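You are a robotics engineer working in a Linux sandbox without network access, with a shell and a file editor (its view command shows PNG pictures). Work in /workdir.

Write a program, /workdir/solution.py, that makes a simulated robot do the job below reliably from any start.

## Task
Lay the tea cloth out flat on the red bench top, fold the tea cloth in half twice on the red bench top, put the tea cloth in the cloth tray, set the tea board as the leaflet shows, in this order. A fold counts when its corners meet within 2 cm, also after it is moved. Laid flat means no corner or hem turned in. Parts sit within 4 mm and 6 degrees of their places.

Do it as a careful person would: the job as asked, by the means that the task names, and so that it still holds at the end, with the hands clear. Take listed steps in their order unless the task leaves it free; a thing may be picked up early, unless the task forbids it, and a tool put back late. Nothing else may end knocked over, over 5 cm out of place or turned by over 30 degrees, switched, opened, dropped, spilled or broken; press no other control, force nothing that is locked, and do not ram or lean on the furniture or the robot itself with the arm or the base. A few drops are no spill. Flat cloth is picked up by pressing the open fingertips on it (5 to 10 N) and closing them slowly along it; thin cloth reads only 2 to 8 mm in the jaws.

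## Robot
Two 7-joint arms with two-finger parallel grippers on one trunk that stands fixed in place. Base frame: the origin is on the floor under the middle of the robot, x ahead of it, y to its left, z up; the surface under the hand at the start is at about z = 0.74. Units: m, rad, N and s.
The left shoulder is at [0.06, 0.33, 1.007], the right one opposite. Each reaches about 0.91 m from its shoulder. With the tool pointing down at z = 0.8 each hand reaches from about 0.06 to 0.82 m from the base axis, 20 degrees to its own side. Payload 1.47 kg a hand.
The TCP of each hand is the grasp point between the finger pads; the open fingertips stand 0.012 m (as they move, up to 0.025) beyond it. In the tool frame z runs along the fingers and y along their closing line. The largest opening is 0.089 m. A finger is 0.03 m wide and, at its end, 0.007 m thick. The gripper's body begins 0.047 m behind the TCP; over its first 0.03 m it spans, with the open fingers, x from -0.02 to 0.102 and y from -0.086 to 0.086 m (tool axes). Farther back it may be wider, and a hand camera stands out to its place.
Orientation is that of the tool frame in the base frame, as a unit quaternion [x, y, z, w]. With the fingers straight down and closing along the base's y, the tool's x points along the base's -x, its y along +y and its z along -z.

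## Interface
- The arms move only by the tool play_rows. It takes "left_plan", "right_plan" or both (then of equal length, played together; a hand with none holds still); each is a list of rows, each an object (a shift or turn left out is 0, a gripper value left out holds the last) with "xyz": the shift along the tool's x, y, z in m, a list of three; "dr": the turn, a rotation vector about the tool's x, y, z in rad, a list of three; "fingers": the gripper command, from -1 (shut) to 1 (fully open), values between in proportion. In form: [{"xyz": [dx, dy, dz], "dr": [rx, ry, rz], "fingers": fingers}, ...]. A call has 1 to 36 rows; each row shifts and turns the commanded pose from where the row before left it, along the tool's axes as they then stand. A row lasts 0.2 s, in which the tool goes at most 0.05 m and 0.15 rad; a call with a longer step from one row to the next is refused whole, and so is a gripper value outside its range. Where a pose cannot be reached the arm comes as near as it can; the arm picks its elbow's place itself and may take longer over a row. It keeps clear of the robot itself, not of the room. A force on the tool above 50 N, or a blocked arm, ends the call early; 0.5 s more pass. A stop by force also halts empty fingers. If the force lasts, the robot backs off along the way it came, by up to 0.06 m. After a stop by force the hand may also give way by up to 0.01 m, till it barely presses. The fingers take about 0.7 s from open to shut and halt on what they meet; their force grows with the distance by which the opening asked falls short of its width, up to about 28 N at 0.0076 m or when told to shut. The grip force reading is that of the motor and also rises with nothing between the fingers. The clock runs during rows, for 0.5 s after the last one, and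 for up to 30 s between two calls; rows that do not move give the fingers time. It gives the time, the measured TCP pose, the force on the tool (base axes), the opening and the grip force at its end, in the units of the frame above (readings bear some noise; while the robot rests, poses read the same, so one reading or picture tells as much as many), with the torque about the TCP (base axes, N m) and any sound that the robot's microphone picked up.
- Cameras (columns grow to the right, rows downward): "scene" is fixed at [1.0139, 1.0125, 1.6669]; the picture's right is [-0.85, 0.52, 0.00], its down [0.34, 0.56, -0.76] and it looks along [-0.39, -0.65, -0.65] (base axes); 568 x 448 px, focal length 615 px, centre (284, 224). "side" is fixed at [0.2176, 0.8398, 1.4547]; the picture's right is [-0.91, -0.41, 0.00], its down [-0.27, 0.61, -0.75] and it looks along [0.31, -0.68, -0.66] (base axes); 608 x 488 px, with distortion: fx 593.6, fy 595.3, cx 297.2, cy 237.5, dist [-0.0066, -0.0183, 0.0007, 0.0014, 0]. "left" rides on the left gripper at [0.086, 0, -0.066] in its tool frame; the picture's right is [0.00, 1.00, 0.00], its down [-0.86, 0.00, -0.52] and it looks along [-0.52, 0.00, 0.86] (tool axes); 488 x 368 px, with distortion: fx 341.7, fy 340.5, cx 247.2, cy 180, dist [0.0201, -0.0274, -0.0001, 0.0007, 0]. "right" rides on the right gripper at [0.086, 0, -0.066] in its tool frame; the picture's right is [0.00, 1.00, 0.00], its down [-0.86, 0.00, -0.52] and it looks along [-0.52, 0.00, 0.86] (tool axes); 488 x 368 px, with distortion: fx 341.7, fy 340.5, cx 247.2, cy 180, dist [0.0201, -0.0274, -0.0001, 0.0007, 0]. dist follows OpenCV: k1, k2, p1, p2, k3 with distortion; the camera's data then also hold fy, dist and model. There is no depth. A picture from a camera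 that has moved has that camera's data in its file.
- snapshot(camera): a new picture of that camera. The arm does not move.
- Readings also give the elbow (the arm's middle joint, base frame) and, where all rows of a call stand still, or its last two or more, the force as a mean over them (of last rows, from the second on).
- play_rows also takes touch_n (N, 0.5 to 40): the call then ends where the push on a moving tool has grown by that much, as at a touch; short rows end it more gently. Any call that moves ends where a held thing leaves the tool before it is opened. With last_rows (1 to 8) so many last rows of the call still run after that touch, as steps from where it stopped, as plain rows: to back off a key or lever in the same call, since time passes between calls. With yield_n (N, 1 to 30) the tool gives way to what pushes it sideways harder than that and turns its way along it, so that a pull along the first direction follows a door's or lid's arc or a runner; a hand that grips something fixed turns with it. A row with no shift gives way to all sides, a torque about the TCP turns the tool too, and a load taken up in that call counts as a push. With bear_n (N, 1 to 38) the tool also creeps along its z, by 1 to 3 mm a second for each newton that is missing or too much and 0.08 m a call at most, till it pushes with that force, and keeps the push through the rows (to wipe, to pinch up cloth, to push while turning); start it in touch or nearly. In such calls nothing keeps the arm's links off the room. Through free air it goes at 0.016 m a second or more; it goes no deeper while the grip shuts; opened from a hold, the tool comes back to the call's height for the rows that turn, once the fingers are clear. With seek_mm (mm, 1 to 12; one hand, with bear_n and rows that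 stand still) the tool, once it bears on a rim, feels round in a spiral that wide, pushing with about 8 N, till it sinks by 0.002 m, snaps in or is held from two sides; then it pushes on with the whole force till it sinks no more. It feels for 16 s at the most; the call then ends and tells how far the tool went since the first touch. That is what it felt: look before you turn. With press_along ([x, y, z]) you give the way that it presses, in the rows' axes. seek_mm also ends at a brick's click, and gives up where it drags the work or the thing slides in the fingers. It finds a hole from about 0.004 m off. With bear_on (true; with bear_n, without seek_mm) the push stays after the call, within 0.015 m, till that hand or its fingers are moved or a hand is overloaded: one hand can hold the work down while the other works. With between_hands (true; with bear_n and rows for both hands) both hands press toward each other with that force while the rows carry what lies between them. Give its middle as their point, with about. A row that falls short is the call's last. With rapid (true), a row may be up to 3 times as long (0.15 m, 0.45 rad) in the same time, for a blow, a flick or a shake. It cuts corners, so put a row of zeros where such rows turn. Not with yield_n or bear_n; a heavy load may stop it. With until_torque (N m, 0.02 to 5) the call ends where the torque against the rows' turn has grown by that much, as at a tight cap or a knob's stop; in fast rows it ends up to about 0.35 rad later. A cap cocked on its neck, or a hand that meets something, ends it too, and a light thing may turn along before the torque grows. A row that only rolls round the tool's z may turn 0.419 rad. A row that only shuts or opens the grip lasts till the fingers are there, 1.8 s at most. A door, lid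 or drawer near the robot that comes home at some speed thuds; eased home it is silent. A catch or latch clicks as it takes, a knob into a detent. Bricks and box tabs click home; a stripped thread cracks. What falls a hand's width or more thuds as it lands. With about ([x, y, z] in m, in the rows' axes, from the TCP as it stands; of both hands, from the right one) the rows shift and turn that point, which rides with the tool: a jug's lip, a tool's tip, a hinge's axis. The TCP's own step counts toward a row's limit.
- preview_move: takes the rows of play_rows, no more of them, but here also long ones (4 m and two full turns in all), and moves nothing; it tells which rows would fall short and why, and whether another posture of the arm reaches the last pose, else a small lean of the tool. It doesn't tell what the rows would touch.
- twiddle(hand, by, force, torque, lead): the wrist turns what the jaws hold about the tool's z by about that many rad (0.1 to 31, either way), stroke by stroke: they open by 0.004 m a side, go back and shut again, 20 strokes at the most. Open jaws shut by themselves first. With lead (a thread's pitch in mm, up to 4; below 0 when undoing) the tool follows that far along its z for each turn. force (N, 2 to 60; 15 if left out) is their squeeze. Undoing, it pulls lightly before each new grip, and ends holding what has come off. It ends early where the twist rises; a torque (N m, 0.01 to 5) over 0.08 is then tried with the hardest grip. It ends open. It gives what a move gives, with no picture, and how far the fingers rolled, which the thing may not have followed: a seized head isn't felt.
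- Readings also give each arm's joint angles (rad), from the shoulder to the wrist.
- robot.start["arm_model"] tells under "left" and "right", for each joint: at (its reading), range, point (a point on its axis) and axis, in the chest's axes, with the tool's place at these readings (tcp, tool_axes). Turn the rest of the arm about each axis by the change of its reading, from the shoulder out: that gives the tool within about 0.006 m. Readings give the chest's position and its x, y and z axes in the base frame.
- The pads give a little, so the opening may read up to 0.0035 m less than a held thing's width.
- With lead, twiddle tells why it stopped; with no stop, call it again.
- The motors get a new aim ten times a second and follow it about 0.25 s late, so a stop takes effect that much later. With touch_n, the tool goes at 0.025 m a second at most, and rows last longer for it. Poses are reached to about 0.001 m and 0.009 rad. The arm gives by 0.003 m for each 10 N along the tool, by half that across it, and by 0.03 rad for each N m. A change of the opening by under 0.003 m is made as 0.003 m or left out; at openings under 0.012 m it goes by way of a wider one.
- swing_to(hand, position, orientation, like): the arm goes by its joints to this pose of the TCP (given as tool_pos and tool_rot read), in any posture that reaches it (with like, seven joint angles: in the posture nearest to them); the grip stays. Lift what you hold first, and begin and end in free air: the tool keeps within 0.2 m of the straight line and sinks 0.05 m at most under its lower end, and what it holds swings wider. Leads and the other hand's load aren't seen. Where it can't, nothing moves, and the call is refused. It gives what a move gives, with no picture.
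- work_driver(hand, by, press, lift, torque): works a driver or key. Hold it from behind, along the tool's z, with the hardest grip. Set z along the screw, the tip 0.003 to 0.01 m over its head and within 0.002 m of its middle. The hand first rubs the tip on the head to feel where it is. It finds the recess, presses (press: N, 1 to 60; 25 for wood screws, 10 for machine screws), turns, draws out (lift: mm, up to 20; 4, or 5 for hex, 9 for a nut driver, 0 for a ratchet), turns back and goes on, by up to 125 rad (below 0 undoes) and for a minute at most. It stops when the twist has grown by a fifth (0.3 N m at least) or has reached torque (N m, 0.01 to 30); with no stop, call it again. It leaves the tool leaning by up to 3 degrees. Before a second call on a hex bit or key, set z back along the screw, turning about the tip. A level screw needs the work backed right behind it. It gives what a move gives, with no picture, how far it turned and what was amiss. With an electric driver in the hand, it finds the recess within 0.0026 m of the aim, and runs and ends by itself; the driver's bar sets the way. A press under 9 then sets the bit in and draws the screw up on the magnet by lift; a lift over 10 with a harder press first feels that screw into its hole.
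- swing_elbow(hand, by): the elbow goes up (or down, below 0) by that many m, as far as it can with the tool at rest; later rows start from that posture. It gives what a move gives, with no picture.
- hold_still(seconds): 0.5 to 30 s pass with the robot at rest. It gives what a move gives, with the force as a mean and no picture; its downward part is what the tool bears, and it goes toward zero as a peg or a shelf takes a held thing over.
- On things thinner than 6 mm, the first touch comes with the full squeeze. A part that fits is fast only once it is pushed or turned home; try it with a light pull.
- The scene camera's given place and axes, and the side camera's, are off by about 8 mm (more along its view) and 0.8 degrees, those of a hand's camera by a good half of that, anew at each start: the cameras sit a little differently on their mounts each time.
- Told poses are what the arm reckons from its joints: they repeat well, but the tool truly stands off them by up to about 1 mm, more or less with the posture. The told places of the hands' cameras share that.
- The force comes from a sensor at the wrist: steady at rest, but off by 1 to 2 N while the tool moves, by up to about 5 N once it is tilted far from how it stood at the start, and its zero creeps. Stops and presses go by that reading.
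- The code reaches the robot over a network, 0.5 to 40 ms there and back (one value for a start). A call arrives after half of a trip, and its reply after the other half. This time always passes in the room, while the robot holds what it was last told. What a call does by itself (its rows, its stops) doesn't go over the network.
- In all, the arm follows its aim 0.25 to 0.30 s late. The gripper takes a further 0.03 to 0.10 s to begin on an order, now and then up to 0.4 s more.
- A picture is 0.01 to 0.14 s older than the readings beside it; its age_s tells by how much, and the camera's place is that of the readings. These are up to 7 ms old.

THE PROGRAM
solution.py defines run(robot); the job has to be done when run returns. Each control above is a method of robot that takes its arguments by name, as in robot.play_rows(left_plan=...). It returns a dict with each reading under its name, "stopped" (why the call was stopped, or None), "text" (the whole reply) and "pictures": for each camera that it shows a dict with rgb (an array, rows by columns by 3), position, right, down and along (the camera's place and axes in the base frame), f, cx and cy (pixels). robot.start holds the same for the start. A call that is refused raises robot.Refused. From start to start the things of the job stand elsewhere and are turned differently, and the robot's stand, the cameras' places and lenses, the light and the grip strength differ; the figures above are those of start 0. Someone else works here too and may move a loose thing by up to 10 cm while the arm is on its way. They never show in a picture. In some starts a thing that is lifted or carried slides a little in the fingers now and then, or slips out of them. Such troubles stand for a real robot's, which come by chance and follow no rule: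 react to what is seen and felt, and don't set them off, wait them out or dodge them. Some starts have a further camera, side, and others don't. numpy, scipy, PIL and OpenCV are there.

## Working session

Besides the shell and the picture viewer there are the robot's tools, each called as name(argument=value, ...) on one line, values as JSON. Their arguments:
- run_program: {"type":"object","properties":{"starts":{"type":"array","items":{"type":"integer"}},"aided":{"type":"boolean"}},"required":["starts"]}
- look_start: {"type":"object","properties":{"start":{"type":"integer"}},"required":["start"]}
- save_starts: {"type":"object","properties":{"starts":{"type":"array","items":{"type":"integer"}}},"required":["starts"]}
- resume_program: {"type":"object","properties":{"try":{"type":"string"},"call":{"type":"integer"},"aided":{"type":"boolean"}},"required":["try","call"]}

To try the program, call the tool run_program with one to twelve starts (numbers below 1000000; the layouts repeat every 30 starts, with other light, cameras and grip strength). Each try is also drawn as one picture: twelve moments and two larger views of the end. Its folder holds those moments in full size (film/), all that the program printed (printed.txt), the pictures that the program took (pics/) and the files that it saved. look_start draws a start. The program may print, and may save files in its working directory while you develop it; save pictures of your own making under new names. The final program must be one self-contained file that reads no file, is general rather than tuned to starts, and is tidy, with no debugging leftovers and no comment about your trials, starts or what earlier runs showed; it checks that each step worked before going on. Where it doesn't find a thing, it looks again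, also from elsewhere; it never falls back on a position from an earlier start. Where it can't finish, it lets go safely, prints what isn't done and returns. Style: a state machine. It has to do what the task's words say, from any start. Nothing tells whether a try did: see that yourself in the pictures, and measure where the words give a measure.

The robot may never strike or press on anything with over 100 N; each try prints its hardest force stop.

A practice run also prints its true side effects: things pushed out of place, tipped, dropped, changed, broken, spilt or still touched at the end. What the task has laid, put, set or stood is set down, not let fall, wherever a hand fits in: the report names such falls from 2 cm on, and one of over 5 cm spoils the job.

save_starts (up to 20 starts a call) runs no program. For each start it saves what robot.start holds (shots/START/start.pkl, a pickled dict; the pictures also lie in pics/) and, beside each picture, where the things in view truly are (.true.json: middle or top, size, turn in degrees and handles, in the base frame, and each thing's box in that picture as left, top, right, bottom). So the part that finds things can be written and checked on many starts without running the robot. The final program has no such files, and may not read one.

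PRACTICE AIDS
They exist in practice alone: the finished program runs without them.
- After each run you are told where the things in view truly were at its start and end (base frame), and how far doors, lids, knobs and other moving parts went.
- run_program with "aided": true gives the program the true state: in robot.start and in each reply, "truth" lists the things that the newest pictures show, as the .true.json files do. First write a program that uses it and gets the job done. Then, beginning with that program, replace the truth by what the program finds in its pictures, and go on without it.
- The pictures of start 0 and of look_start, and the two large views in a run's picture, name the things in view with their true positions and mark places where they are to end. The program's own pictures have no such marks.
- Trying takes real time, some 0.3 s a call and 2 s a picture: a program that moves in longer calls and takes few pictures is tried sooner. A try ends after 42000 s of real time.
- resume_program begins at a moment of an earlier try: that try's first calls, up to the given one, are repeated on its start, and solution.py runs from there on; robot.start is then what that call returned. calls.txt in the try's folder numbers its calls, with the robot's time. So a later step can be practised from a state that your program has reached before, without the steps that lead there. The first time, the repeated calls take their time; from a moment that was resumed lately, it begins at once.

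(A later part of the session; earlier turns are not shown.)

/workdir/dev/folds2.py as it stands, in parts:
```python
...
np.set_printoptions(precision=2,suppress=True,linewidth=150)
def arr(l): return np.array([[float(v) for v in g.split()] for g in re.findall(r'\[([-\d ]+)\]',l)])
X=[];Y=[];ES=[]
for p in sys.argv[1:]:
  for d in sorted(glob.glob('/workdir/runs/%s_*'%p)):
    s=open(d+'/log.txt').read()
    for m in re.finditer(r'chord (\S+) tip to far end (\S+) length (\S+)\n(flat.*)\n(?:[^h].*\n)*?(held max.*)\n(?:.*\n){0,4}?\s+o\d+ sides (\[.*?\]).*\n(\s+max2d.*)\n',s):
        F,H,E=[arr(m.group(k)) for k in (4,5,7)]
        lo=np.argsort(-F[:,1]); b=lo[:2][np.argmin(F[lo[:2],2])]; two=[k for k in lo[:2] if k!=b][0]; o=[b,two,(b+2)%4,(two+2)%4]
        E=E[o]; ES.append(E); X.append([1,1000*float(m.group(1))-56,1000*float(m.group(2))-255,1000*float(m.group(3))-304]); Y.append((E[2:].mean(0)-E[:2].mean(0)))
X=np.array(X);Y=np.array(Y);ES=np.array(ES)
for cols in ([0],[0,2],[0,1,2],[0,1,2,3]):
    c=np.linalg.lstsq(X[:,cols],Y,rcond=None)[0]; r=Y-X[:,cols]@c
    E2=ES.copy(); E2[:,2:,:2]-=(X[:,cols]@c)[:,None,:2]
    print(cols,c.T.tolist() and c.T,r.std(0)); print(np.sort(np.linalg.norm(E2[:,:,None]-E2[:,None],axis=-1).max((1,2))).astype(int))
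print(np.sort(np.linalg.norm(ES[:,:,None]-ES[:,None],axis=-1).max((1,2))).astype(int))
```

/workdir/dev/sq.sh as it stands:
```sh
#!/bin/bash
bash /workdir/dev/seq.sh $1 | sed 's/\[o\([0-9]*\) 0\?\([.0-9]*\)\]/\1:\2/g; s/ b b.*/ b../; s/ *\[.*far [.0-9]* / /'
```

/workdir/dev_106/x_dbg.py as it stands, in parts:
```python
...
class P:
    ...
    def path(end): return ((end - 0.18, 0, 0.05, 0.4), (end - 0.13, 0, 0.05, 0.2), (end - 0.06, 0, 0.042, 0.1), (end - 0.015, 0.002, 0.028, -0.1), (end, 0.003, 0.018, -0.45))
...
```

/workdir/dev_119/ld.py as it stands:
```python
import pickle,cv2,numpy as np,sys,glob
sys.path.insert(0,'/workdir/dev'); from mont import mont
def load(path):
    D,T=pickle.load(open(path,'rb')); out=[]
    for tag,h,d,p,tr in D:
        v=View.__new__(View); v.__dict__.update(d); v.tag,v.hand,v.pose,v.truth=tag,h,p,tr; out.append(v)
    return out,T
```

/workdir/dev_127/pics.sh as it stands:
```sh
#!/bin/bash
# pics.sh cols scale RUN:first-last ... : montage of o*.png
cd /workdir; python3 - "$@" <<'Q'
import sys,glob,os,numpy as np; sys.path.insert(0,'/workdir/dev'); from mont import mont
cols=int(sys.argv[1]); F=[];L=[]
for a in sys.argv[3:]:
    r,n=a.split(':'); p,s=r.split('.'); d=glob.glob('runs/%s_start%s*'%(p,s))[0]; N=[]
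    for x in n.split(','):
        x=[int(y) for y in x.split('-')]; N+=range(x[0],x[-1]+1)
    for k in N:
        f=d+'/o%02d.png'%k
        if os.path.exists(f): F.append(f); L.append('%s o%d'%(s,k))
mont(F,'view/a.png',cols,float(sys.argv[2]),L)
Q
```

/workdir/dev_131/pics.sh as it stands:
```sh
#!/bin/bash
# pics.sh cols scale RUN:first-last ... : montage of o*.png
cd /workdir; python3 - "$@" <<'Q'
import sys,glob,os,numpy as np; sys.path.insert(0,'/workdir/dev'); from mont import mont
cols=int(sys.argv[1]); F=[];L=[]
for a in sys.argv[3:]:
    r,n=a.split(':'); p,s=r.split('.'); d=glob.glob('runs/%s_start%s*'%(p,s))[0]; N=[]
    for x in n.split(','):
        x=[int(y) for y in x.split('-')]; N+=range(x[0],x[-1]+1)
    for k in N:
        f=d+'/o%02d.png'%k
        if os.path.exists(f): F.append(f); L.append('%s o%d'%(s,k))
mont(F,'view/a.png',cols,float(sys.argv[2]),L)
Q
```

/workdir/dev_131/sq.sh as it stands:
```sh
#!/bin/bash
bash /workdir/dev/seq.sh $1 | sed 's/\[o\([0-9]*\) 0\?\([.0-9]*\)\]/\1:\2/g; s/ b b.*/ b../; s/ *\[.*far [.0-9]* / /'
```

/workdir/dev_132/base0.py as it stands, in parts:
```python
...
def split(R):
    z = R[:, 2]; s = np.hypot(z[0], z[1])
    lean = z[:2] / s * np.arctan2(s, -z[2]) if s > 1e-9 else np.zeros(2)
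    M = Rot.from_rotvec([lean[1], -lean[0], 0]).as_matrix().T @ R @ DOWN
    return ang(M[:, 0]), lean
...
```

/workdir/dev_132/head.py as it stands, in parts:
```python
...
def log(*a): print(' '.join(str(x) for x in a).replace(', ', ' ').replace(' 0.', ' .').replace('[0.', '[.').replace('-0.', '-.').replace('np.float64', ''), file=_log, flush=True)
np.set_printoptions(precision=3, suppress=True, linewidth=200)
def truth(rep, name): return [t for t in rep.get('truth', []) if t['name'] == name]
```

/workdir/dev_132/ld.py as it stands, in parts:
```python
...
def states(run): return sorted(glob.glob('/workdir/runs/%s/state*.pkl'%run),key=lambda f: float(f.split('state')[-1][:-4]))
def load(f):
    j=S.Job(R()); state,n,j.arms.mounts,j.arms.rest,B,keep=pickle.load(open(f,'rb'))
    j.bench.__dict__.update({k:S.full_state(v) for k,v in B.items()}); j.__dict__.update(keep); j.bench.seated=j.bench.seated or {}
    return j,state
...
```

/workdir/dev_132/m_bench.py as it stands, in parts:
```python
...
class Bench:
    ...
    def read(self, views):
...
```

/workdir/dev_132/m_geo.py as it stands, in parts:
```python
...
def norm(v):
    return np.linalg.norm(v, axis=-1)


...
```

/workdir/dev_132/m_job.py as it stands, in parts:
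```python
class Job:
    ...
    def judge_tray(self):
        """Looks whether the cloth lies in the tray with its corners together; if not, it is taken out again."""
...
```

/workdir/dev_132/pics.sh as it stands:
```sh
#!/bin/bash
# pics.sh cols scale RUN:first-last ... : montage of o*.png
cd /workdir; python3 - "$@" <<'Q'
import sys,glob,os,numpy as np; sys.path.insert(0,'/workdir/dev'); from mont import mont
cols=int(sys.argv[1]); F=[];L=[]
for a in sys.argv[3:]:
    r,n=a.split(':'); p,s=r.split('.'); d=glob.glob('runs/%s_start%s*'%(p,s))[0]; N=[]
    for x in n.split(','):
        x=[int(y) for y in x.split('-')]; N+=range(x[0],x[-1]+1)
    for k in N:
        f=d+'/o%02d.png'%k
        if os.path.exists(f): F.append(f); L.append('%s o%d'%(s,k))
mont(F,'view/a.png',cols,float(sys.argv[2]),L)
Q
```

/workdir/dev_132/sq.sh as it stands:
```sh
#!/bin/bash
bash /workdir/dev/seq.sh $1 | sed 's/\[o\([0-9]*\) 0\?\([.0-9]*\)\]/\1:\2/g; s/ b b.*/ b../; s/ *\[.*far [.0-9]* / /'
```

View /workdir/view/a.png

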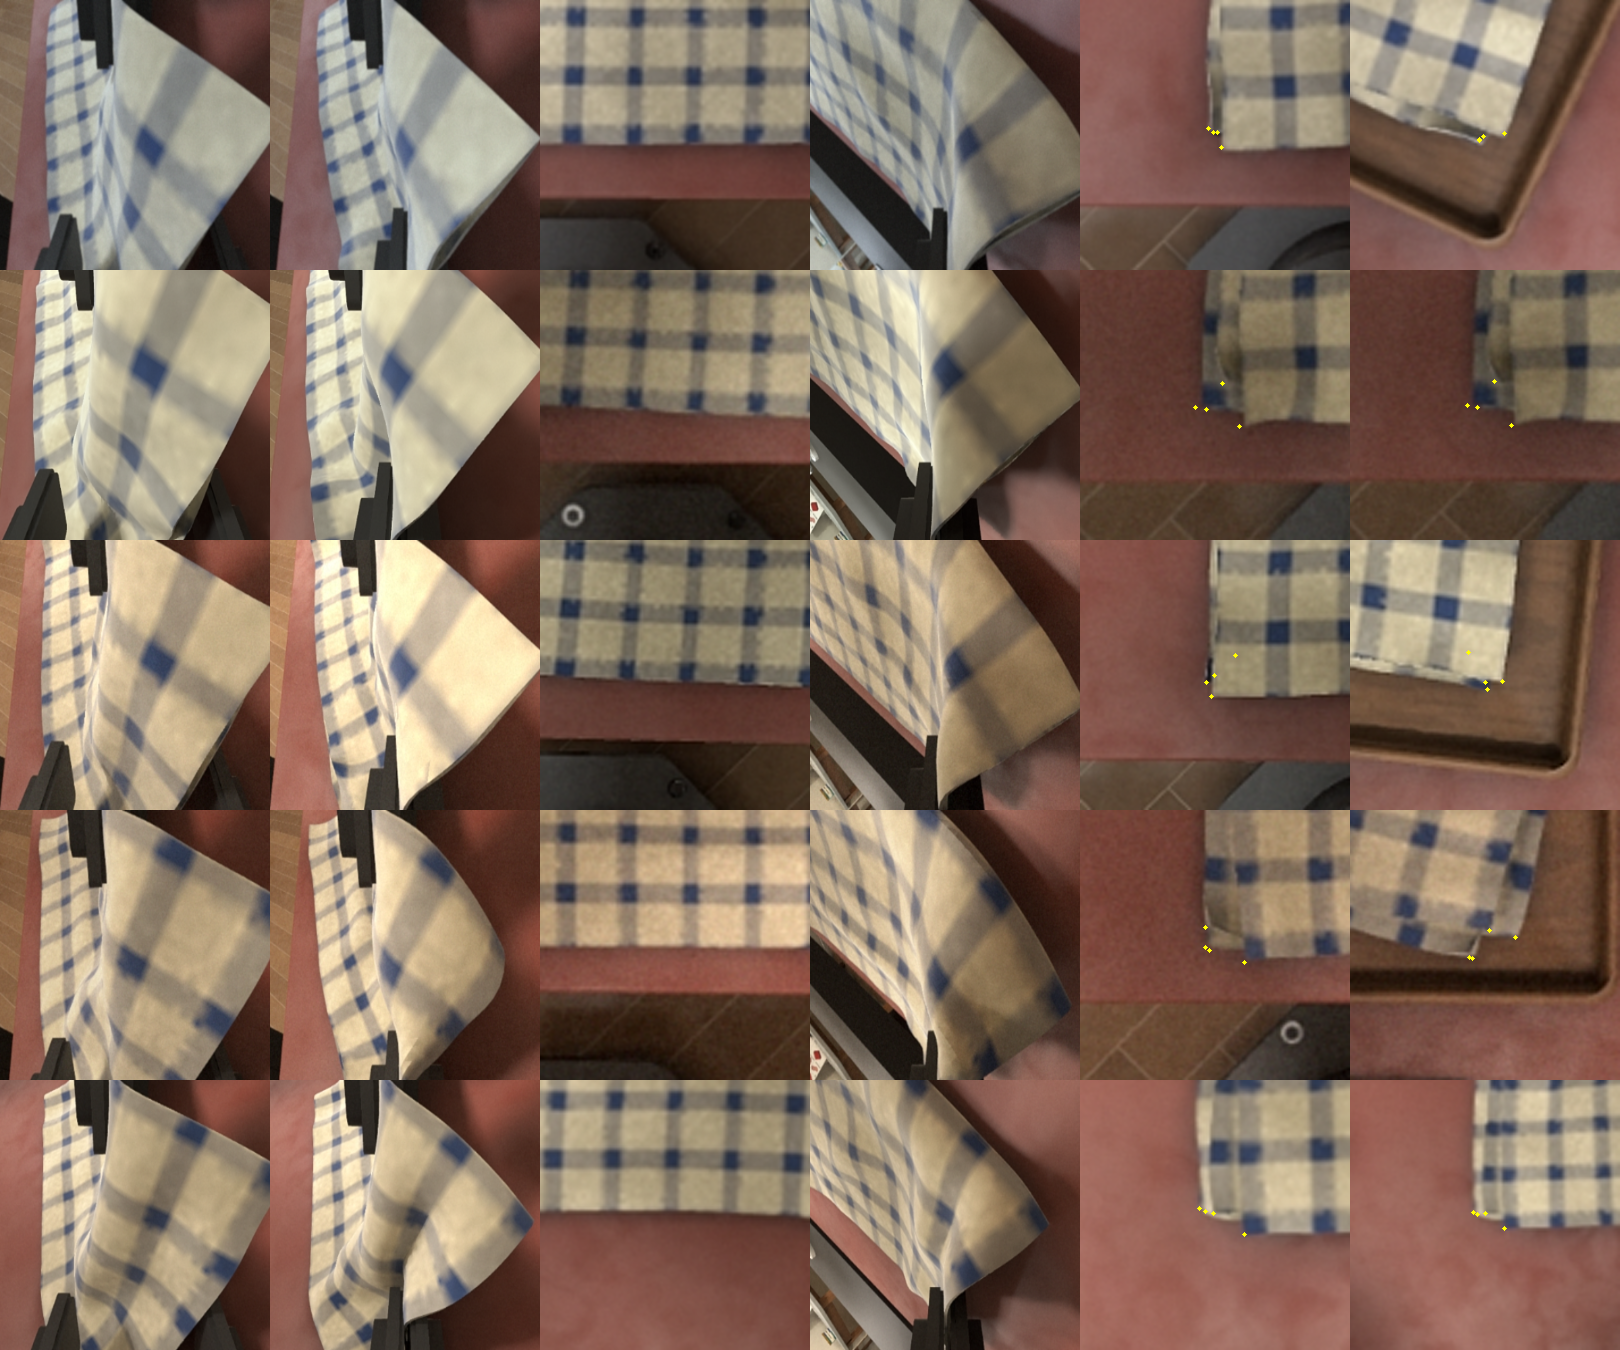

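```bash
cd /workdir; bash dev/sq.sh 132; bash dev/pics.sh 8 0.6 132.405:17-56
```

```text
402 wall 1510  ccccccccc 1:.28 sl 2:.32 D 3:.41 A 4:.89 S 5:.98 S 6:1.0 fold@294 <13> stow@355 <13> judge_tray <10> survey b..
403 wall 2397  ccccccccc 1:.24 sl 2:.27 D 3:.4 A 4:.75 A 5:.71 E 6:.7 t 7:.79 S 8:.88 sl 9:.86 S 10:.82 S 11:.9 E 12:.77 A 13:.83 E 14:.8 S 15:.91 E 16:.95 S 17:.95 E 18:.95 S 19:1.0 fold@538 <6> stow@591 <6> judge_tray <7> survey b..
404 wall 1872  ccc !(grip on the) survey ccccc 1:.22 sl 2:.23 D 3:.38 D 4:.42 A 5:.76 A 6:.92 S 7:.98 S 8:.98 S 9:1.0 fold@371 <12> stow@423 <12> judge_tray <12> survey b..
405 wall 3382  ccccccccc 1:.19 sl 2:.27 D 3:.41 A 4:.79 A 5:.75 E !(left hand fell) ! 6:.79 S 7:.85 S 8:.95 S 9:.99 fold@385 <23> !(folds are not) 17:.27 <23> UP 18:.29 D 19:.31 sl 20:.31 D !(move was stopped:) 21:.31 D 22:.36 D 23:.37 D 24:.37 D 25:.37 UP 26:.35 D 27:.35 D 28:.35 D 29:.36 UP 30:.3 D 31:.31 D 32:.33 D 33:.34 UP 34:.28 D 35:.35 D 36:.38 D 37:.39 D 38:.39 A 39:.65 A 40:.76 A 41:.79 S 42:.8 S 43:.78 E 44:.79 E 45:.86 S 46:.9 S 47:.9 E 48:.86 S 49:.91 E 50:.9 S 51:.93 S 52:.88 E 53:.86 S 54:.92 E 55:.89 S
406 wall 1521  cccccccc 1:.26 sl 2:.32 D 3:.38 A 4:.92 S 5:.95 S 6:.99 fold@280 <9> stow@330 <9> judge_tray <14> survey b..
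407 wall 1771  ccccc 1:.25 sl 2:.26 D 3:.37 A 4:.89 S 5:.96 S 6:.99 fold@230 <4> stow@282 <4> judge_tray <4> survey b..
408 wall 1759  ccccccc 1:.24 sl 2:.26 D 3:.4 A 4:.92 S 5:.92 S 6:.93 E 7:.97 S 8:1.0 fold@306 <7> stow@370 <7> judge_tray <14> survey b..
409 wall 2261  ccccc !(left hand fell) ! survey ccc 1:.32 sl 2:.32 sl 3:.32 D 4:.32 D 5:.32 D 6:.32 UP 7:.21 <65> UP 8:.48 A 9:.56 A 10:.58 D 11:.58 A 12:.59 A 13:.73 A !(pinchholds no) 14:.75 E 15:.87 S 16:.93 S 17:.97 S 18:.96 E 19:.97 S 20:1.0 fold@531 <9> stow@581 <9> judge_tray <10> survey b..
410 wall 1526  ccccccccc 1:.24 sl 2:.3 D 3:.45 A 4:.89 S 5:.97 S 6:1.0 fold@294 <4> stow@346 <4> judge_tray <7> survey b..
411 wall 2613  ccccccc 1:.27 sl 2:.35 D 3:.45 A 4:.86 S 5:.94 S 6:.99 fold@260 <5> stow@310 <5> judge_tray <5> survey b..
412 wall 1629  cccccccc 1:.24 sl 2:.31 D 3:.43 D 4:.38 A 5:.86 S 6:.95 S 7:.99 fold@290 <4> stow@343 <4> judge_tray <16> survey b..
413 wall 1629  ccccc !(move was stopped:) survey cccc 1:.24 sl 2:.27 D 3:.49 A 4:.88 S 5:.99 fold@296 <20> stow@346 <20> judge_tray <8> survey b..
```

View /workdir/view/a.png

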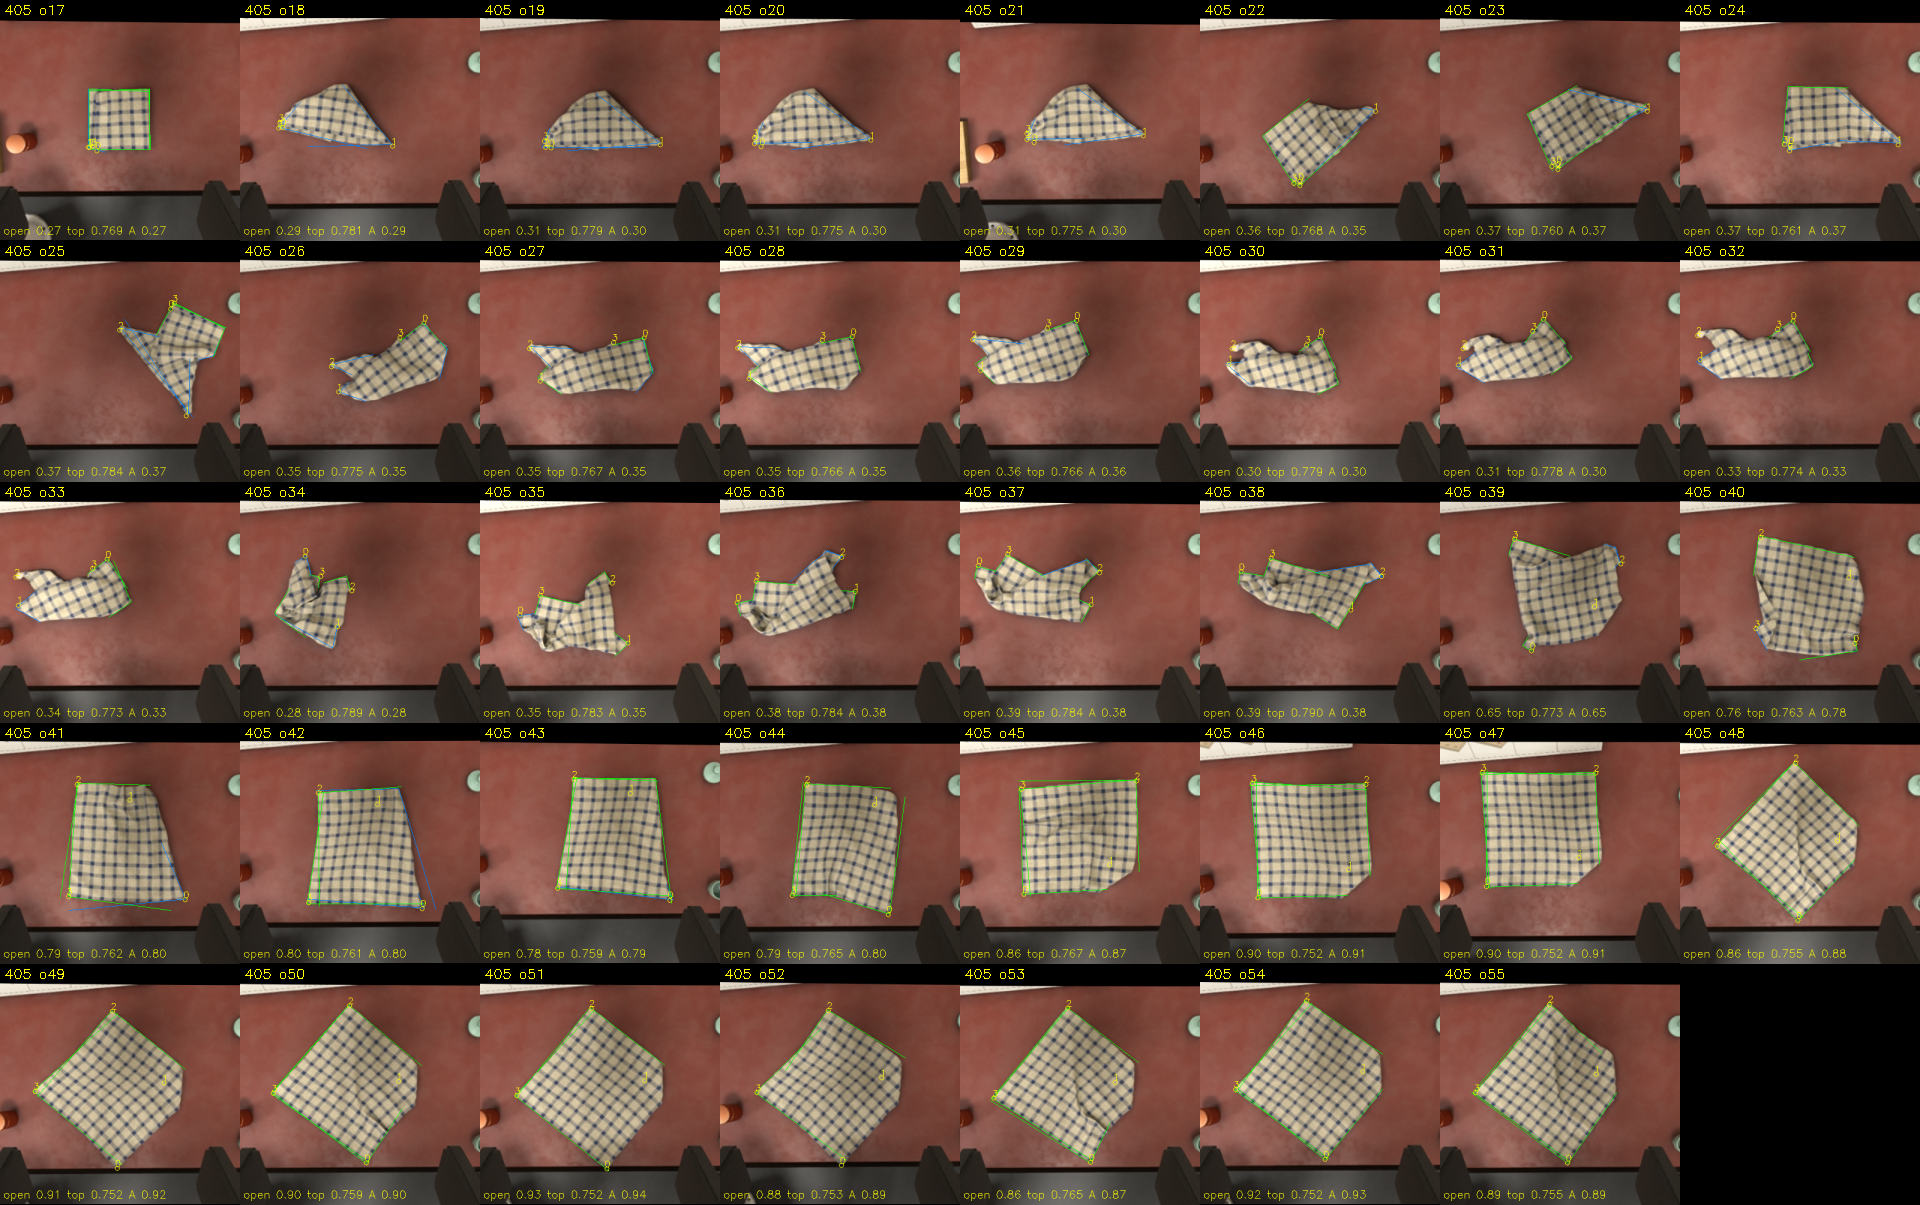

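```bash
cd /workdir; cat > dev/folds3.py <<'E'
import sys,glob,re,numpy as np; sys.path.insert(0,'/workdir/dev')
from ld import *
np.set_printoptions(precision=2,suppress=True,linewidth=150)
def arr(l): return np.array([[float(v) for v in g.split()] for g in re.findall(r'\[([-\d ]+)\]',l)])
A=[]
for p in sys.argv[1:]:
  for d in sorted(glob.glob('/workdir/runs/%s_*'%p)):
    s=open(d+'/log.txt').read()
    for m in re.finditer(r'chord (\S+) tip to far end (\S+) length (\S+)\n(flat.*)\n(?:[^h].*\n)*?(held max.*)\n(?:.*\n){0,4}?\s+o\d+ sides (\[.*?\]).*\n(\s+max2d.*)\n(?:(?!chord).*\n){0,40}?> judge_tray.*\n(?:.*\n){0,3}?(\s+max2d.*)\n',s):
        F,E,T=[arr(m.group(k)) for k in (4,7,8)]
        j=load(states(d.split('/')[-1])[-1])[0]; yaws=j.bench.track[1]; a=yaws[-1]
        T[:,:2]=T[:,:2]@np.array([[np.cos(a),-np.sin(a)],[np.sin(a),np.cos(a)]])
        lo=np.argsort(-F[:,1]); b=lo[:2][np.argmin(F[lo[:2],2])]; two=[k for k in lo[:2] if k!=b][0]; o=[b,two,(b+2)%4,(two+2)%4]
        f=lambda X:' '.join(('%3d,%3d,%2d|'%tuple(x)) for x in (X[o]-X[two]*[1,1,0])[[0,2,3]])+' %2d'%np.linalg.norm(X[:,None]-X[None],axis=-1).max()
        print(d[-12:].replace('_start','.'),m.group(2),'end',f(E),' tray',f(T),'turn %.1f max %.1f'%(a,yaws.max()))
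        A.append([X[o][2:].mean(0)-X[o][:2].mean(0) for X in (E,T)])
A=np.array(A); print(A.mean(0),A.std(0),(A[:,1]-A[:,0]).mean(0),(A[:,1]-A[:,0]).std(0))
E
python3 dev/folds3.py 122 123 124 132
```

```text
clock 05:39:06
123.346 .259 end  10,-10, 9|   3, -3,16|  -5, -3,20| 19  tray   9,-12,12|   1, -2,18|  -4, -4,20| 17 turn 1.4 max 1.4
123.349 .254 end   1,  1, 1|   0,  0, 4|  -8,-12, 7| 16  tray   0,  0, 6|   0,  0, 9|  -5,-11,13| 14 turn 1.1 max 1.2
123.350 .259 end   2, -2, 1|  -1, -4, 4|  -3,-10, 5| 10  tray   0, -3, 6|   0, -4, 9|  -2, -8,11|  9 turn 0.5 max 1.3
123.351 .255 end   3,  0, 1|  -3, -8, 8|  -8,-11, 9| 17  tray   2, -1, 6|   0, -5,14|  -1, -8,15| 12 turn 1.3 max 1.3
123.352 .255 end   2,  3, 1|   1,  0, 8|  -2,-10,16| 20  tray   0,  3, 6|   0,  0,14|   4,-15,18| 23 turn 1.0 max 1.2
123.353 .258 end   1, -1, 1|  -1, -8, 5|  -7,-13, 5| 14  tray   0, -1, 6|  -1, -8, 9|  -3,-12,10| 13 turn 1.4 max 1.4
123.361 .255 end   2,  1, 1|  -7, -2, 4|  -8,-10, 7| 16  tray   0,  0, 6|  -2,  0,10|  -4,-10,13| 12 turn 1.5 max 1.5
123.365 .257 end   5,  0, 1|  -1,  0, 4|  -5,-10, 7| 15  tray   2, -1, 6|   0,  0,10|  -4,-11,12| 13 turn 1.7 max 1.7
123.371 .246 end   1,  0, 1|  -6,  7, 7|  -6,  2, 9| 11  tray   0,  0, 6|  -5,  7,12|  -6,  1,14| 11 turn 1.1 max 1.1
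124.377 .245 end   1,  0, 1|   8, 13, 2|   4,  6, 6| 15  tray   0,  0, 6|   2, 11, 8|   0,  1,11| 11 turn 0.5 max 1.2
124.378 .255 end   0,  3, 1|  10, -1,17|  -5,-14, 8| 21  tray -15,-10, 6|   3, -2,20|  -4,-12,12| 24 turn 1.4 max 1.4
124.384 .264 end   5,  1, 1|  -4, -5,13|  -7,-17, 9| 23  tray   2,  1, 6|  -3, -4,16|   0,-28,15| 30 turn 1.4 max 1.4
124.385 .256 end   6, -1, 1|   5, -7, 5|   4, -8, 6|  9  tray   3, -1, 6|   3, -6,10|   1, -8,11|  9 turn 1.3 max 1.3
124.386 .255 end   5, -1, 1|   1, -1, 5|  -3, -6, 5| 10  tray   2,  0, 6|   1, -1,10|  -1, -6,12|  8 turn 1.6 max 1.6
124.387 .254 end   4, -2, 1|   6,  0, 5|   2, -2, 7|  6  tray   2,  0, 6|   4,  0,10|   1, -1,11|  5 turn 1.5 max 1.5
124.388 .255 end   4, -1, 1|   5, -1, 5|   0, -5, 6|  7  tray   1,  0, 6|   2, -2,10|  -1, -7,12| 10 turn 0.4 max 1.2
124.389 .254 end   5, -1, 1|   6,  2, 4|   3, -2, 6|  6  tray  -1, -5, 6|   2,  1, 9|   3, -1,11|  9 turn 1.3 max 1.3
124.390 .262 end  -1, -4, 2|  12,-15,23|  -4,-22,26| 32  tray  -2, -5, 7|  15,-16,28|   0,-23,30| 31 turn 1.7 max 1.7
124.397 .256 end  -1,  1, 1|   2,  3, 4|  -3, -6, 9| 11  tray   0,  0, 6|   0,  1, 9|  -4, -8,14| 13 turn 1.8 max 1.8
132.402 .245 end   5,  0, 1|   2,  7, 2|  -4, -4, 4| 12  tray   3,  0, 6|   0,  6, 9|  -5, -2,10| 10 turn 0.5 max 1.4
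132.403 .256 end   1,  0, 1|   3, -1, 8|  -1, -6, 9| 10  tray   0,  0, 6|   1,  0,13|  -1, -6,14| 10 turn 1.2 max 1.2
132.404 .257 end   3,  0, 1|   0,  2, 4|  -3,-10, 6| 12  tray   0, -1, 6|  -1,  2, 9|  -3, -9,11| 12 turn 1.7 max 1.7
132.406 .256 end   1, -5, 2|   8,  0, 4|   4,  1, 6|  8  tray   0, -5, 6|   8,  1, 9|  10,  3,10| 14 turn 1.4 max 1.4
132.407 .255 end   0, -5, 1|   3, -4, 4|  -1, -4, 6|  5  tray   0, -3, 6|   0, -2, 9|  -1, -3,10|  4 turn 0.5 max 1.1
132.408 .246 end  -2,  4, 1|   5,  6, 9|   5,  1,11| 12  tray  -1,  2, 6|  11,  8,13|  11,  3,14| 15 turn 1.5 max 1.5
132.409 .255 end   0, -1, 1|   4, -1,18|  -4, -6,16| 17  tray  -1, -1, 6|   3, -2,25|  -4, -8,23| 19 turn 1.1 max 1.3
132.410 .257 end   1, -2, 1|   0,  0, 4|  -4, -3, 6|  7  tray   0, -2, 6|   0,  0,10|  -4, -5,11|  7 turn 0.5 max 1.3
132.411 .251 end   3,  3, 1|   3,  2, 8|  -2, -1,10| 11  tray   3,  0, 6|   0,  0,13|  -1, -1,14|  9 turn 1.3 max 1.3
132.412 .253 end   4, -1, 1|   3, -3, 4|   1, -1, 8|  7  tray   2,  0, 6|   1, -1, 9|  13,  8,13| 16 turn 1.0 max 1.2
132.413 .271 end   4, -1, 1|  -1, -5, 4| -10,-15, 6| 20  tray   1, -1, 6|   0, -1, 9|   6,  0,11|  8 turn 1.4 max 1.4
[[-1.48 -3.45  5.47]
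 [ 0.31 -2.79  5.5 ]] [[4.13 5.28 4.25]
 [4.58 5.65 4.19]] [1.79 0.66 0.03] [3.15 2.93 0.74]
```

```bash
cd /workdir; for d in runs/12[2-9]_* runs/13*; do awk -v d=$d '/ sides /{for(i=1;i<=NF;i++) if($i=="area") a=$(i+1); if(p){print d, b, "->", a, w; p=0}} /^> shake_out/{p=1;b=a;w=""} p&&/(held|ridge) \|/{w=w" "$1" "$NF; if($NF=="") w=w $(NF-1)}' $d/log.txt; done; grep -B8 -A6 "move was stopped" runs/132_start413/log.txt runs/132_start405/log.txt | cut -c19-220
```

```text
runs/123_start348 .267 -> .470  held w0.0022
runs/123_start349 .283 -> .281  ridge w0.0024
runs/123_start367 .298 -> .304  ridge w0.0019
runs/123_start367 .627 -> .418  held w0.0035
runs/124_start378 .260 -> .242  held w0.0084
runs/124_start378 .248 -> .283  held w0.0032
runs/124_start378 .482 -> .372  ridge w0.0 held w0.0021
runs/124_start393 .362 -> .571  held w0.0032
runs/124_start397 .256 -> .423  held w0.0032
runs/124_start397 .426 -> .342  held w0.0023
runs/131_start397 .384 -> .370  held w0.0039
runs/131_start397 .373 -> .394  ridge w0.0
runs/132_start405 .268 -> .291  held w0.0044
runs/132_start405 .367 -> .351  ridge w0.0 held w0.0025
runs/132_start405 .358 -> .303  held w0.0021
runs/132_start405 .330 -> .283  ridge w0.0 held w0.004
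runs/132_start409 .281 -> .215  ridge w0.0024
runs/132_start409 .215 -> .481  held w0.0048
log.txt-  cup [ .342 -.193] seen lean .00 twists .0 .0 (array([ .1 -5.5]) 0 [.74 .778]) t 163.8
log.txt-   carry 29 top .000 w .042 lean 0 gap .010 [ .342 -.194  .792  3.585] [ .72  -.2    .781  3.336]
log.txt-   hover [ .8 -. ]
log.txt-> clear call 121 t 186.4 wall 172
log.txt-relay strainer right [ .495 -.153] [ .72 -.1 ]
log.txt-  strainer [ .501 -.156] seen lean .00 twists .0 .0 (array([-.1 -6.1]) 0 [.74 .785]) t 193.1
log.txt-   carry 19 top .000 w .058 lean 0 gap .010 [ .501 -.156  .809  3.518] [ .72  -.1    .798  3.477]
log.txt-   CARRY FAILED .0 [ .591 -.134  .809 -2.792 -.006 -.001] 203.1
log.txt:TROUBLE a move was stopped: stopped in row 9 (right hand): the held thing left the tool; the commanded pose is now the measured one [.421 .579 1.08 ] [ .591 -.134  .86 ] call 132
log.txt-> survey call 135 t 209.7 wall 189
log.txt-straighten left [-1.466 -.197  .768] [.42  .581 1.08 ]
log.txt-survey 8 0
log.txt-> clear call 167 t 247.5 wall 220
log.txt-relay strainer right [ .542 -.14 ] [ .72 -.1 ]
log.txt-  strainer [ .546 -.142] seen lean .00 twists .0 .0 (array([-.8 -6.1]) 0 [.74 .785]) t 251.5

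log.txt-> set_board call 423 t 738.1 wall 1024
log.txt-relay strainer right [ .719 -.102] [ .56 -.02]
log.txt-  strainer [ .722 -.104] seen lean .00 twists .0 .0 (array([-.7 -6.2]) 0 [.74 .785]) t 750.8
log.txt-   carry 16 top .000 w .0573 lean 0 gap .010 [ .723 -.104  .808  3.469] [ .56  -.02   .798  3.697]
log.txt-   hover [.  1.1]
log.txt-> set_board call 443 t 770.7 wall 1050
log.txt-   carry 51 top .074 w .058 lean 0 gap .002 [.399 .662 .882 3.915] [.389 .674 .836 3.949]
log.txt-   CARRY FAILED .0 [ .512  .408  .808 -2.973  .004 -.004] 801.0
log.txt:TROUBLE a move was stopped: stopped in row 31 (left hand): the held thing left the tool; the commanded pose is now the measured one [.512 .407 .858] [ .489 -.414  1.081] call 457
log.txt-> survey call 460 t 807.2 wall 1077
log.txt-straighten right [ .408 -.159 -.545] [ .491 -.414  1.082]
log.txt-survey 7 1
log.txt-> set_board call 493 t 844.7 wall 1106
log.txt-   carry 25 top .074 w .058 lean 0 gap .002 [.46  .66  .882 3.831] [.389 .674 .836 3.949]
log.txt-   hover [-.02   .131]
log.txt-   SEAT strainer dz .0008 [ .98  -.169]
log.txt-> set_board call 512 t 881.1 wall 1140
log.txt-   carry 33 top .083 w .0175 lean 0 gap .002 [.419 .629 .877 3.837] [.389 .673 .854 3.949]
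log.txt-   hover [ .421 -.334]
log.txt-   SEAT lid dz .0048 [.721 .266]
log.txt-   SEEK dz .0042 [1.021 .766]
log.txt-   carry 33 top .083 w .0175 lean 0 gap .010 [.387 .674 .875 3.952] [.34  .24  .784 2.832]
log.txt-   CARRY FAILED .0 [ .36   .274  .817  2.965 -.004  .002] 939.7
log.txt:TROUBLE a move was stopped: stopped in row 5 (left hand): the held thing left the tool; the commanded pose is now the measured one [.36  .275 .868] [ .489 -.415  1.079] call 536
log.txt-> survey call 539 t 947.1 wall 1229
log.txt-straighten left [-1.297 -.178  .623] [.419 .581 1.08 ]
log.txt-survey 6 2
log.txt-> set_board call 571 t 983.5 wall 1274
log.txt-   carry 28 top .083 w .0175 lean 0 gap .002 [.402 .659 .877 3.877] [.389 .673 .854 3.949]
log.txt-   hover [.531 .227]

log.txt-   drawn | r [.376 .15  .744] w0.03 
log.txt-> judge call 485 t 994.7 wall 1280
log.txt-  o20 sides [114 306 221 121] area .305 cuts [13 28  6 40] dent 33 true (0.31 array([ 29 275 291  16]) array([ 24 291]))
log.txt-tucks [(8 2.5 218) (59 3.1 184) (74 -3.0 158) (8 -2.6 197) (45 -.7 214) (8 -.2 199) (21 .2 175) (18 .6 197) (43 .8 189) (20 1.3 106)]
log.txt-hems []
log.txt-> draw_hem call 489 t 1002.6 wall 1286
log.txt-pairs 1 [['1/21' '0/41'] ['3/15' '3/141'] ['1/21' '1/138']]
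log.txt-draw cost 2.75
log.txt:TROUBLE a move was stopped: stopped in row 18 (left hand): the force on the tool passed its limit at 61 N (the readings are from after the stop) (hand on the other arm); the commanded pose is no
log.txt-straighten right [.497 .342 .651] [.372 .125 .923]
log.txt-> judge call 497 t 1018.1 wall 1297
log.txt-  o21 sides [113 307 224 118] area .304 cuts [18 28  6 36] dent 33 true (0.31 array([ 29 275 291  16]) array([ 24 291]))
log.txt-tucks [(43 -.7 217) (21 .2 171) (19 .6 196) (44 .8 188) (20 1.3 109) (9 2.5 218) (57 3.1 184) (74 -3.0 160) (8 -2.7 192)]
log.txt-hems []
log.txt-> draw_hem call 501 t 1025.4 wall 1303
```

```bash
cd /workdir; sed -n 1,153p dev/m_geo.py | grep -v '^$'; grep -B5 -A2 "passed its limit" runs/131_start365/log.txt runs/131_start397/log.txt | cut -c19-300
```

```text
PI = np.pi
HANDS = ("left", "right")
OTHER = {"left": "right", "right": "left"}
SIDE = {"left": 1.0, "right": -1.0}
SHOULDER = {"left": np.array([0.06, 0.33, 1.007]), "right": np.array([0.06, -0.33, 1.007])}
BENCH_Z = 0.74
OPEN = 0.089
UPPER_ARM, FOREARM = 0.298, 0.351
CAMERA_AT = np.array([0.086, 0.0, -0.066])
CAMERA_AXES = np.array([[0, 1, 0], [-0.855, 0, -0.518], [-0.518, 0, 0.855]]).T
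CAMERA_TILT = 0.545
HAND_BALLS = np.array([  # x, y, z in the tool frame and radius
    [0, 0, 0.005, 0.022], [0, 0.03, -0.055, 0.04], [0, -0.03, -0.055, 0.04], [0, 0, -0.11, 0.058],
    [-0.03, 0, -0.11, 0.035], [0.088, 0, -0.072, 0.03], [0, 0, -0.18, 0.05], [0, 0, -0.25, 0.06]])
class Trouble(Exception):
    """A step did not come out as it should."""
def wrap(angle):
    return (angle + PI) % (2 * PI) - PI
def norm(v):
    return np.linalg.norm(v, axis=-1)
def unit(v):
    return np.asarray(v, float) / max(norm(v), 1e-12)
def heading(angle):
    return np.array([np.cos(angle), np.sin(angle)])
def angle_of(v):
    return float(np.arctan2(v[1], v[0]))
def across(v):
    return np.array([-v[1], v[0]])
def turned(v, angle):
    return np.asarray(v, float) @ np.array([heading(angle), across(heading(angle))])
def above(xy, height):
    return np.array([xy[0], xy[1], BENCH_Z + height])
def tip_length(width):
    """How far the fingertips stand beyond the TCP at an opening."""
    return np.sqrt(0.055 ** 2 - (width / 2 - 0.009) ** 2) - 0.030
def finger_command(width):
    return float(np.clip(2 * width / OPEN - 1, -1, 1))
# A pose is [x, y, z, yaw, lean x, lean y]. The hand's camera looks along the yaw, the
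# jaws close across it, and the lean is the way in which the fingers tip from straight down.
def rotation(pose):
    lean = Rot.from_rotvec([pose[5], -pose[4], 0]).as_matrix()
    return lean @ Rot.from_euler("z", pose[3]).as_matrix() @ np.diag([-1.0, 1.0, -1.0])
def attitude(R):
    """The yaw and the lean of a tool that is turned so."""
    lean = unit(R[:2, 2]) * np.arctan2(norm(R[:2, 2]), -R[2, 2])
    return angle_of(-(Rot.from_rotvec([lean[1], -lean[0], 0]).as_matrix().T @ R)[:, 0]), lean
def easy_yaw(hand, point):
    """The yaw at which the last joint stands in the middle of its range."""
    return angle_of(point[:2] - SHOULDER[hand][:2]) + PI
def twist(hand, point, yaw):
    return wrap(yaw - easy_yaw(hand, point))
def flange_of(hand, pose):
    """Where the last joint is, seen from the shoulder."""
    return pose[:3] - 0.2467 * rotation(pose)[:, 2] - SHOULDER[hand]
def wrist_distance(hand, pose):
    z, flange = rotation(pose)[:, 2], flange_of(hand, pose)
    return norm(flange - 0.076 * unit(flange - z * (flange @ z)))
def reach(hand, xy):
    return norm(np.asarray(xy)[..., :2] - SHOULDER[hand][:2])
def pose_at(hand, point, yaw, lean=(0, 0), beyond=0.0):
    """The pose with the spot `beyond` the TCP at a point, leaning outward if the reach needs it."""
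    point = np.asarray(point, float)
    outward = unit(point[:2] - SHOULDER[hand][:2])
    for extra in np.arange(0, 0.9, 0.01):
        pose = np.r_[point, yaw, np.add(lean, extra * outward)]
        pose[:3] -= beyond * rotation(pose)[:, 2]
        if wrist_distance(hand, pose) < 0.636:
            break
    return pose
def view_pose(target, distance, yaw, tilt=CAMERA_TILT, hand=None):
    """The pose that aims a hand's camera at a target. The full tilt looks straight down; with
    the hand named, it looks as much aslant as keeps the wrist in reach and away from the shoulder."""
    outward = unit(target[:2] - SHOULDER[hand][:2]) if hand else 0
    for extra in sorted(np.arange(-0.6, 0.9, 0.02), key=abs):
        pose = np.r_[0, 0, 0, yaw, extra * outward - tilt * heading(yaw)]
        pose[:3] = target - rotation(pose) @ (CAMERA_AT + distance * CAMERA_AXES[:, 2])
        if not hand or wrist_distance(hand, pose) < 0.63 and norm(flange_of(hand, pose)[:2]) > 0.28:
            break
    return pose
def hand_shape(width):
    """Balls that cover the hand at an opening: x, y, z in the tool frame and radius."""
    finger = [(x, y, z, radius) for x in (-0.01, 0, 0.01)
              for y, z, radius in ((0.0035, tip_length(width) - 0.004, 0.005), (0.005, 0.003, 0.006), (0.009, -0.018, 0.009))]
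    finger += [(0, 0.018, -0.042, 0.017), (0, 0.02, -0.065, 0.022)]
    return np.array([(x, side * (width / 2 + y), z, radius) for x, y, z, radius in finger for side in (-1, 1)]
                    + [(0, 0, -0.085, 0.038), (0.05, 0, -0.073, 0.025), (0.085, 0, -0.073, 0.026), (0, 0, -0.13, 0.06), (0, 0, -0.2, 0.06)])
def placed(poses, shape):
    return np.array([pose[:3] + shape[:, :3] @ rotation(pose).T for pose in poses])
def arm_balls(hand, pose, elbow=None):
    """The centres and radii of balls that cover an arm. An elbow that isn't given points upward."""
    R, shoulder = rotation(pose), SHOULDER[hand]
    centres = pose[:3] + HAND_BALLS[:, :3] @ R.T
    inward = unit(shoulder - centres[-1])
    wrist = centres[-1] + 0.076 * unit(inward - R[:, 2] * (inward @ R[:, 2]))
    if elbow is None:
        way, length = unit(wrist - shoulder), norm(wrist - shoulder)
        along = np.clip((UPPER_ARM ** 2 - FOREARM ** 2 + length ** 2) / (2 * length), -UPPER_ARM, UPPER_ARM)
        elbow = shoulder + along * way + np.sqrt(UPPER_ARM ** 2 - along ** 2) * unit([0, 0, 1] - way * way[2])
    links = np.vstack([np.linspace(wrist, elbow, 7), np.linspace(elbow, shoulder, 5)[1:]])
    return np.vstack([centres, links]), np.r_[HAND_BALLS[:, 3], np.full(len(links), 0.062)]
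def arm_gap(poses):
    """The room between the two arms."""
    (a, ra), (b, rb) = (arm_balls(hand, poses[hand]) for hand in HANDS)
    return (norm(a[:, None] - b[None]) - ra[:, None] - rb[None]).min()
log.txt-> draw_hem call 264 t 484.1 wall 541
log.txt-pairs 1 [['2/19' '1/15'] ['2/19' '3/32'] ['3/14' '0/22'] ['0/21' '3/48']]
log.txt-draw cost .06
log.txt-   pressed | l [.528 .074 .746] w0.014 | r [ .512 -.06   .746] w0.0137 stopped in row 12 (r
log.txt-   drawn | l [ .507 -.007  .744] w0.0137 | r [ .511 -.169  .743] w0.014 
log.txt:TROUBLE a move was stopped: stopped in row 3 (left hand): the force on the tool passed its limit at 60 N (the readings are from after the stop); the commanded pose is now the measured one [.49  .028 .919] [ .509 -.183  .915] call 274
log.txt:TROUBLE in let_go a move was stopped: stopped in row 5 (right hand): the force on the tool passed its limit at 50 N (the readings are from after the stop); the commanded pose is now the measured one
log.txt-> judge call 296 t 537.1 wall 616
log.txt-  o7 sides [270 113 250  98] area .299 cuts [20 20 16 25] dent 27 true (0.3 array([188  73 272 103]) array([263 179]))

log.txt-> draw_hem call 258 t 497.8 wall 580
log.txt-pairs 1 [['2/19' '3/44'] ['2/19' '3/27'] ['1/39' '3/48'] ['1/39' '1/37']]
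log.txt-draw cost .08
log.txt-   pressed | l [ .573 -.127  .747] w0.0136 | r [ .554 -.237  .747] w0.0145 stopped in row 12 (r
log.txt-   drawn | l [ .549 -.06   .744] w0.0131 | r [ .55  -.245  .743] w0.014 
log.txt:TROUBLE a move was stopped: stopped in row 3 (right hand): the force on the tool passed its limit at 60 N (the readings are from after the stop); the commanded pose is now the measured one [ .528 -.037  .918] [ .539 -.222  .913] call 268
log.txt:TROUBLE in let_go a move was stopped: stopped in row 6 (right hand): the force on the tool passed its limit at 53 N (the readings are from after the stop); the commanded pose is now the measured one
log.txt-> judge call 290 t 548.7 wall 645
log.txt-  o7 sides [218  86 255 127] area .286 cuts [20 22 16 -2] dent 15 true (0.29 array([ 93 101 272  93]) array([183 186]))
```

```bash
cd /workdir; grep -B16 -A3 "TROUBLE a move was stopped" runs/131_start365/log.txt | cut -c1-330; sed -n 266,296p runs/131_start365/calls.txt | cut -c1-200; ls runs/131_start365/film runs/131_start397/film; grep -B16 "TROUBLE a move was stopped" runs/131_start397/log.txt | cut -c1-200 | head -12
```

```text
> judge call 248 t 447.1 wall 492
  o5 sides [139 309 137 240] area .325 cuts [30 20 53 25] dent 52 true (0.33 array([154  80 234 178]) array([304 120]))
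> slide_heap call 252 t 455.2 wall 498
slide [.012 .129] .12960035814900386
   pressed | l [ .461 -.009  .745] w0.0295 stopped in row 12 (l
   drawn | l [.475 .12  .743] w0.0295 
> judge call 260 t 474.6 wall 534
  o6 sides [145 318 147 228] area .359 cuts [20 22 52 28] dent 48 true (0.37 array([165  79 245 197]) array([320 125]))
tucks [(22 2.2 109) (7 3.1 121) (143 -2.7 246) (26 -2.5 235) (18 -1.9 106) (30 -.3 109) (49 -.1 102) (34 .9 192) (53 1.2 116)]
hems []
hems []
> draw_hem call 264 t 484.1 wall 541
pairs 1 [['2/19' '1/15'] ['2/19' '3/32'] ['3/14' '0/22'] ['0/21' '3/48']]
draw cost .06
   pressed | l [.528 .074 .746] w0.014 | r [ .512 -.06   .746] w0.0137 stopped in row 12 (r
   drawn | l [ .507 -.007  .744] w0.0137 | r [ .511 -.169  .743] w0.014 
TROUBLE a move was stopped: stopped in row 3 (left hand): the force on the tool passed its limit at 60 N (the readings are from after the stop); the commanded pose is now the measured one [.49  .028 .919] [ .509 -.183  .915] call 274
TROUBLE in let_go a move was stopped: stopped in row 5 (right hand): the force on the tool passed its limit at 50 N (the readings are from after the stop); the commanded pose is now the measured one
> judge call 296 t 537.1 wall 616
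  o7 sides [270 113 250  98] area .299 cuts [20 20 16 25] dent 27 true (0.3 array([188  73 272 103]) array([263 179]))
266 490.1 s hold_still
267 493.0 s play_rows
268 494.0 s hold_still
269 496.9 s play_rows
270 500.3 s play_rows
271 502.3 s play_rows
272 504.3 s play_rows
273 505.5 s play_rows
274 506.6 s play_rows
275 508.4 s play_rows
276 509.7 s play_rows
277 510.5 s play_rows
278 511.8 s play_rows
279 513.8 s play_rows
280 515.5 s play_rows
281 516.7 s play_rows
282 518.6 s play_rows
283 519.9 s play_rows
284 521.7 s play_rows
285 522.8 s play_rows
286 524.6 s play_rows
287 527.2 s swing_to
288 529.0 s swing_to
289 529.8 s swing_to
290 530.5 s swing_to
291 531.5 s play_rows
292 532.4 s play_rows
293 533.2 s play_rows
294 535.0 s play_rows
295 535.7 s play_rows
296 537.1 s play_rows
runs/131_start365/film:
00_0s.png
01_42s.png
02_82s.png
03_107s.png
04_160s.png
05_230s.png
06_318s.png
07_443s.png
08_612s.png
09_720s.png
10_846s.png
11_982s.png

runs/131_start397/film:
00_0s.png
01_43s.png
02_71s.png
03_115s.png
04_169s.png
05_224s.png
06_314s.png
07_392s.png
08_540s.png
09_745s.png
10_828s.png
11_965s.png
hems []
hems []
> draw_hem call 193 t 350.2 wall 388
pairs 0 [['2/21' '3/28'] ['2/21' '1/14'] ['2/21' '0/38'] ['0/39' '2/25']]
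draw cost .89
   pressed | l [.551 .019 .749] w0.014 | r [ .472 -.008  .75 ] w0.0136 stopped in row 11 (r
   drawn | l [ .549 -.05   .744] w0.014 | r [ .553 -.247  .741] w0.0147 
straighten left [ .218 -.192 -.74 ] [.42  .579 1.079]
straighten right [-.843  .3    .997] [ .553 -.256  .891]
> judge call 206 t 383.0 wall 437
  o3 sides [235 134 275 187] area .401 cuts [20 14  2 20] dent 37 true (0.4 array([129  73 276 236]) array([318 149]))
tucks [(24 -3.0 124) (51 -2.8 188) (54 -2.6 212) (22 -2.2 190) (20 -1.8 115) (63 -.0 140) (30 1.2 146) (42 1.4 82) (19 1.8 28)]
```

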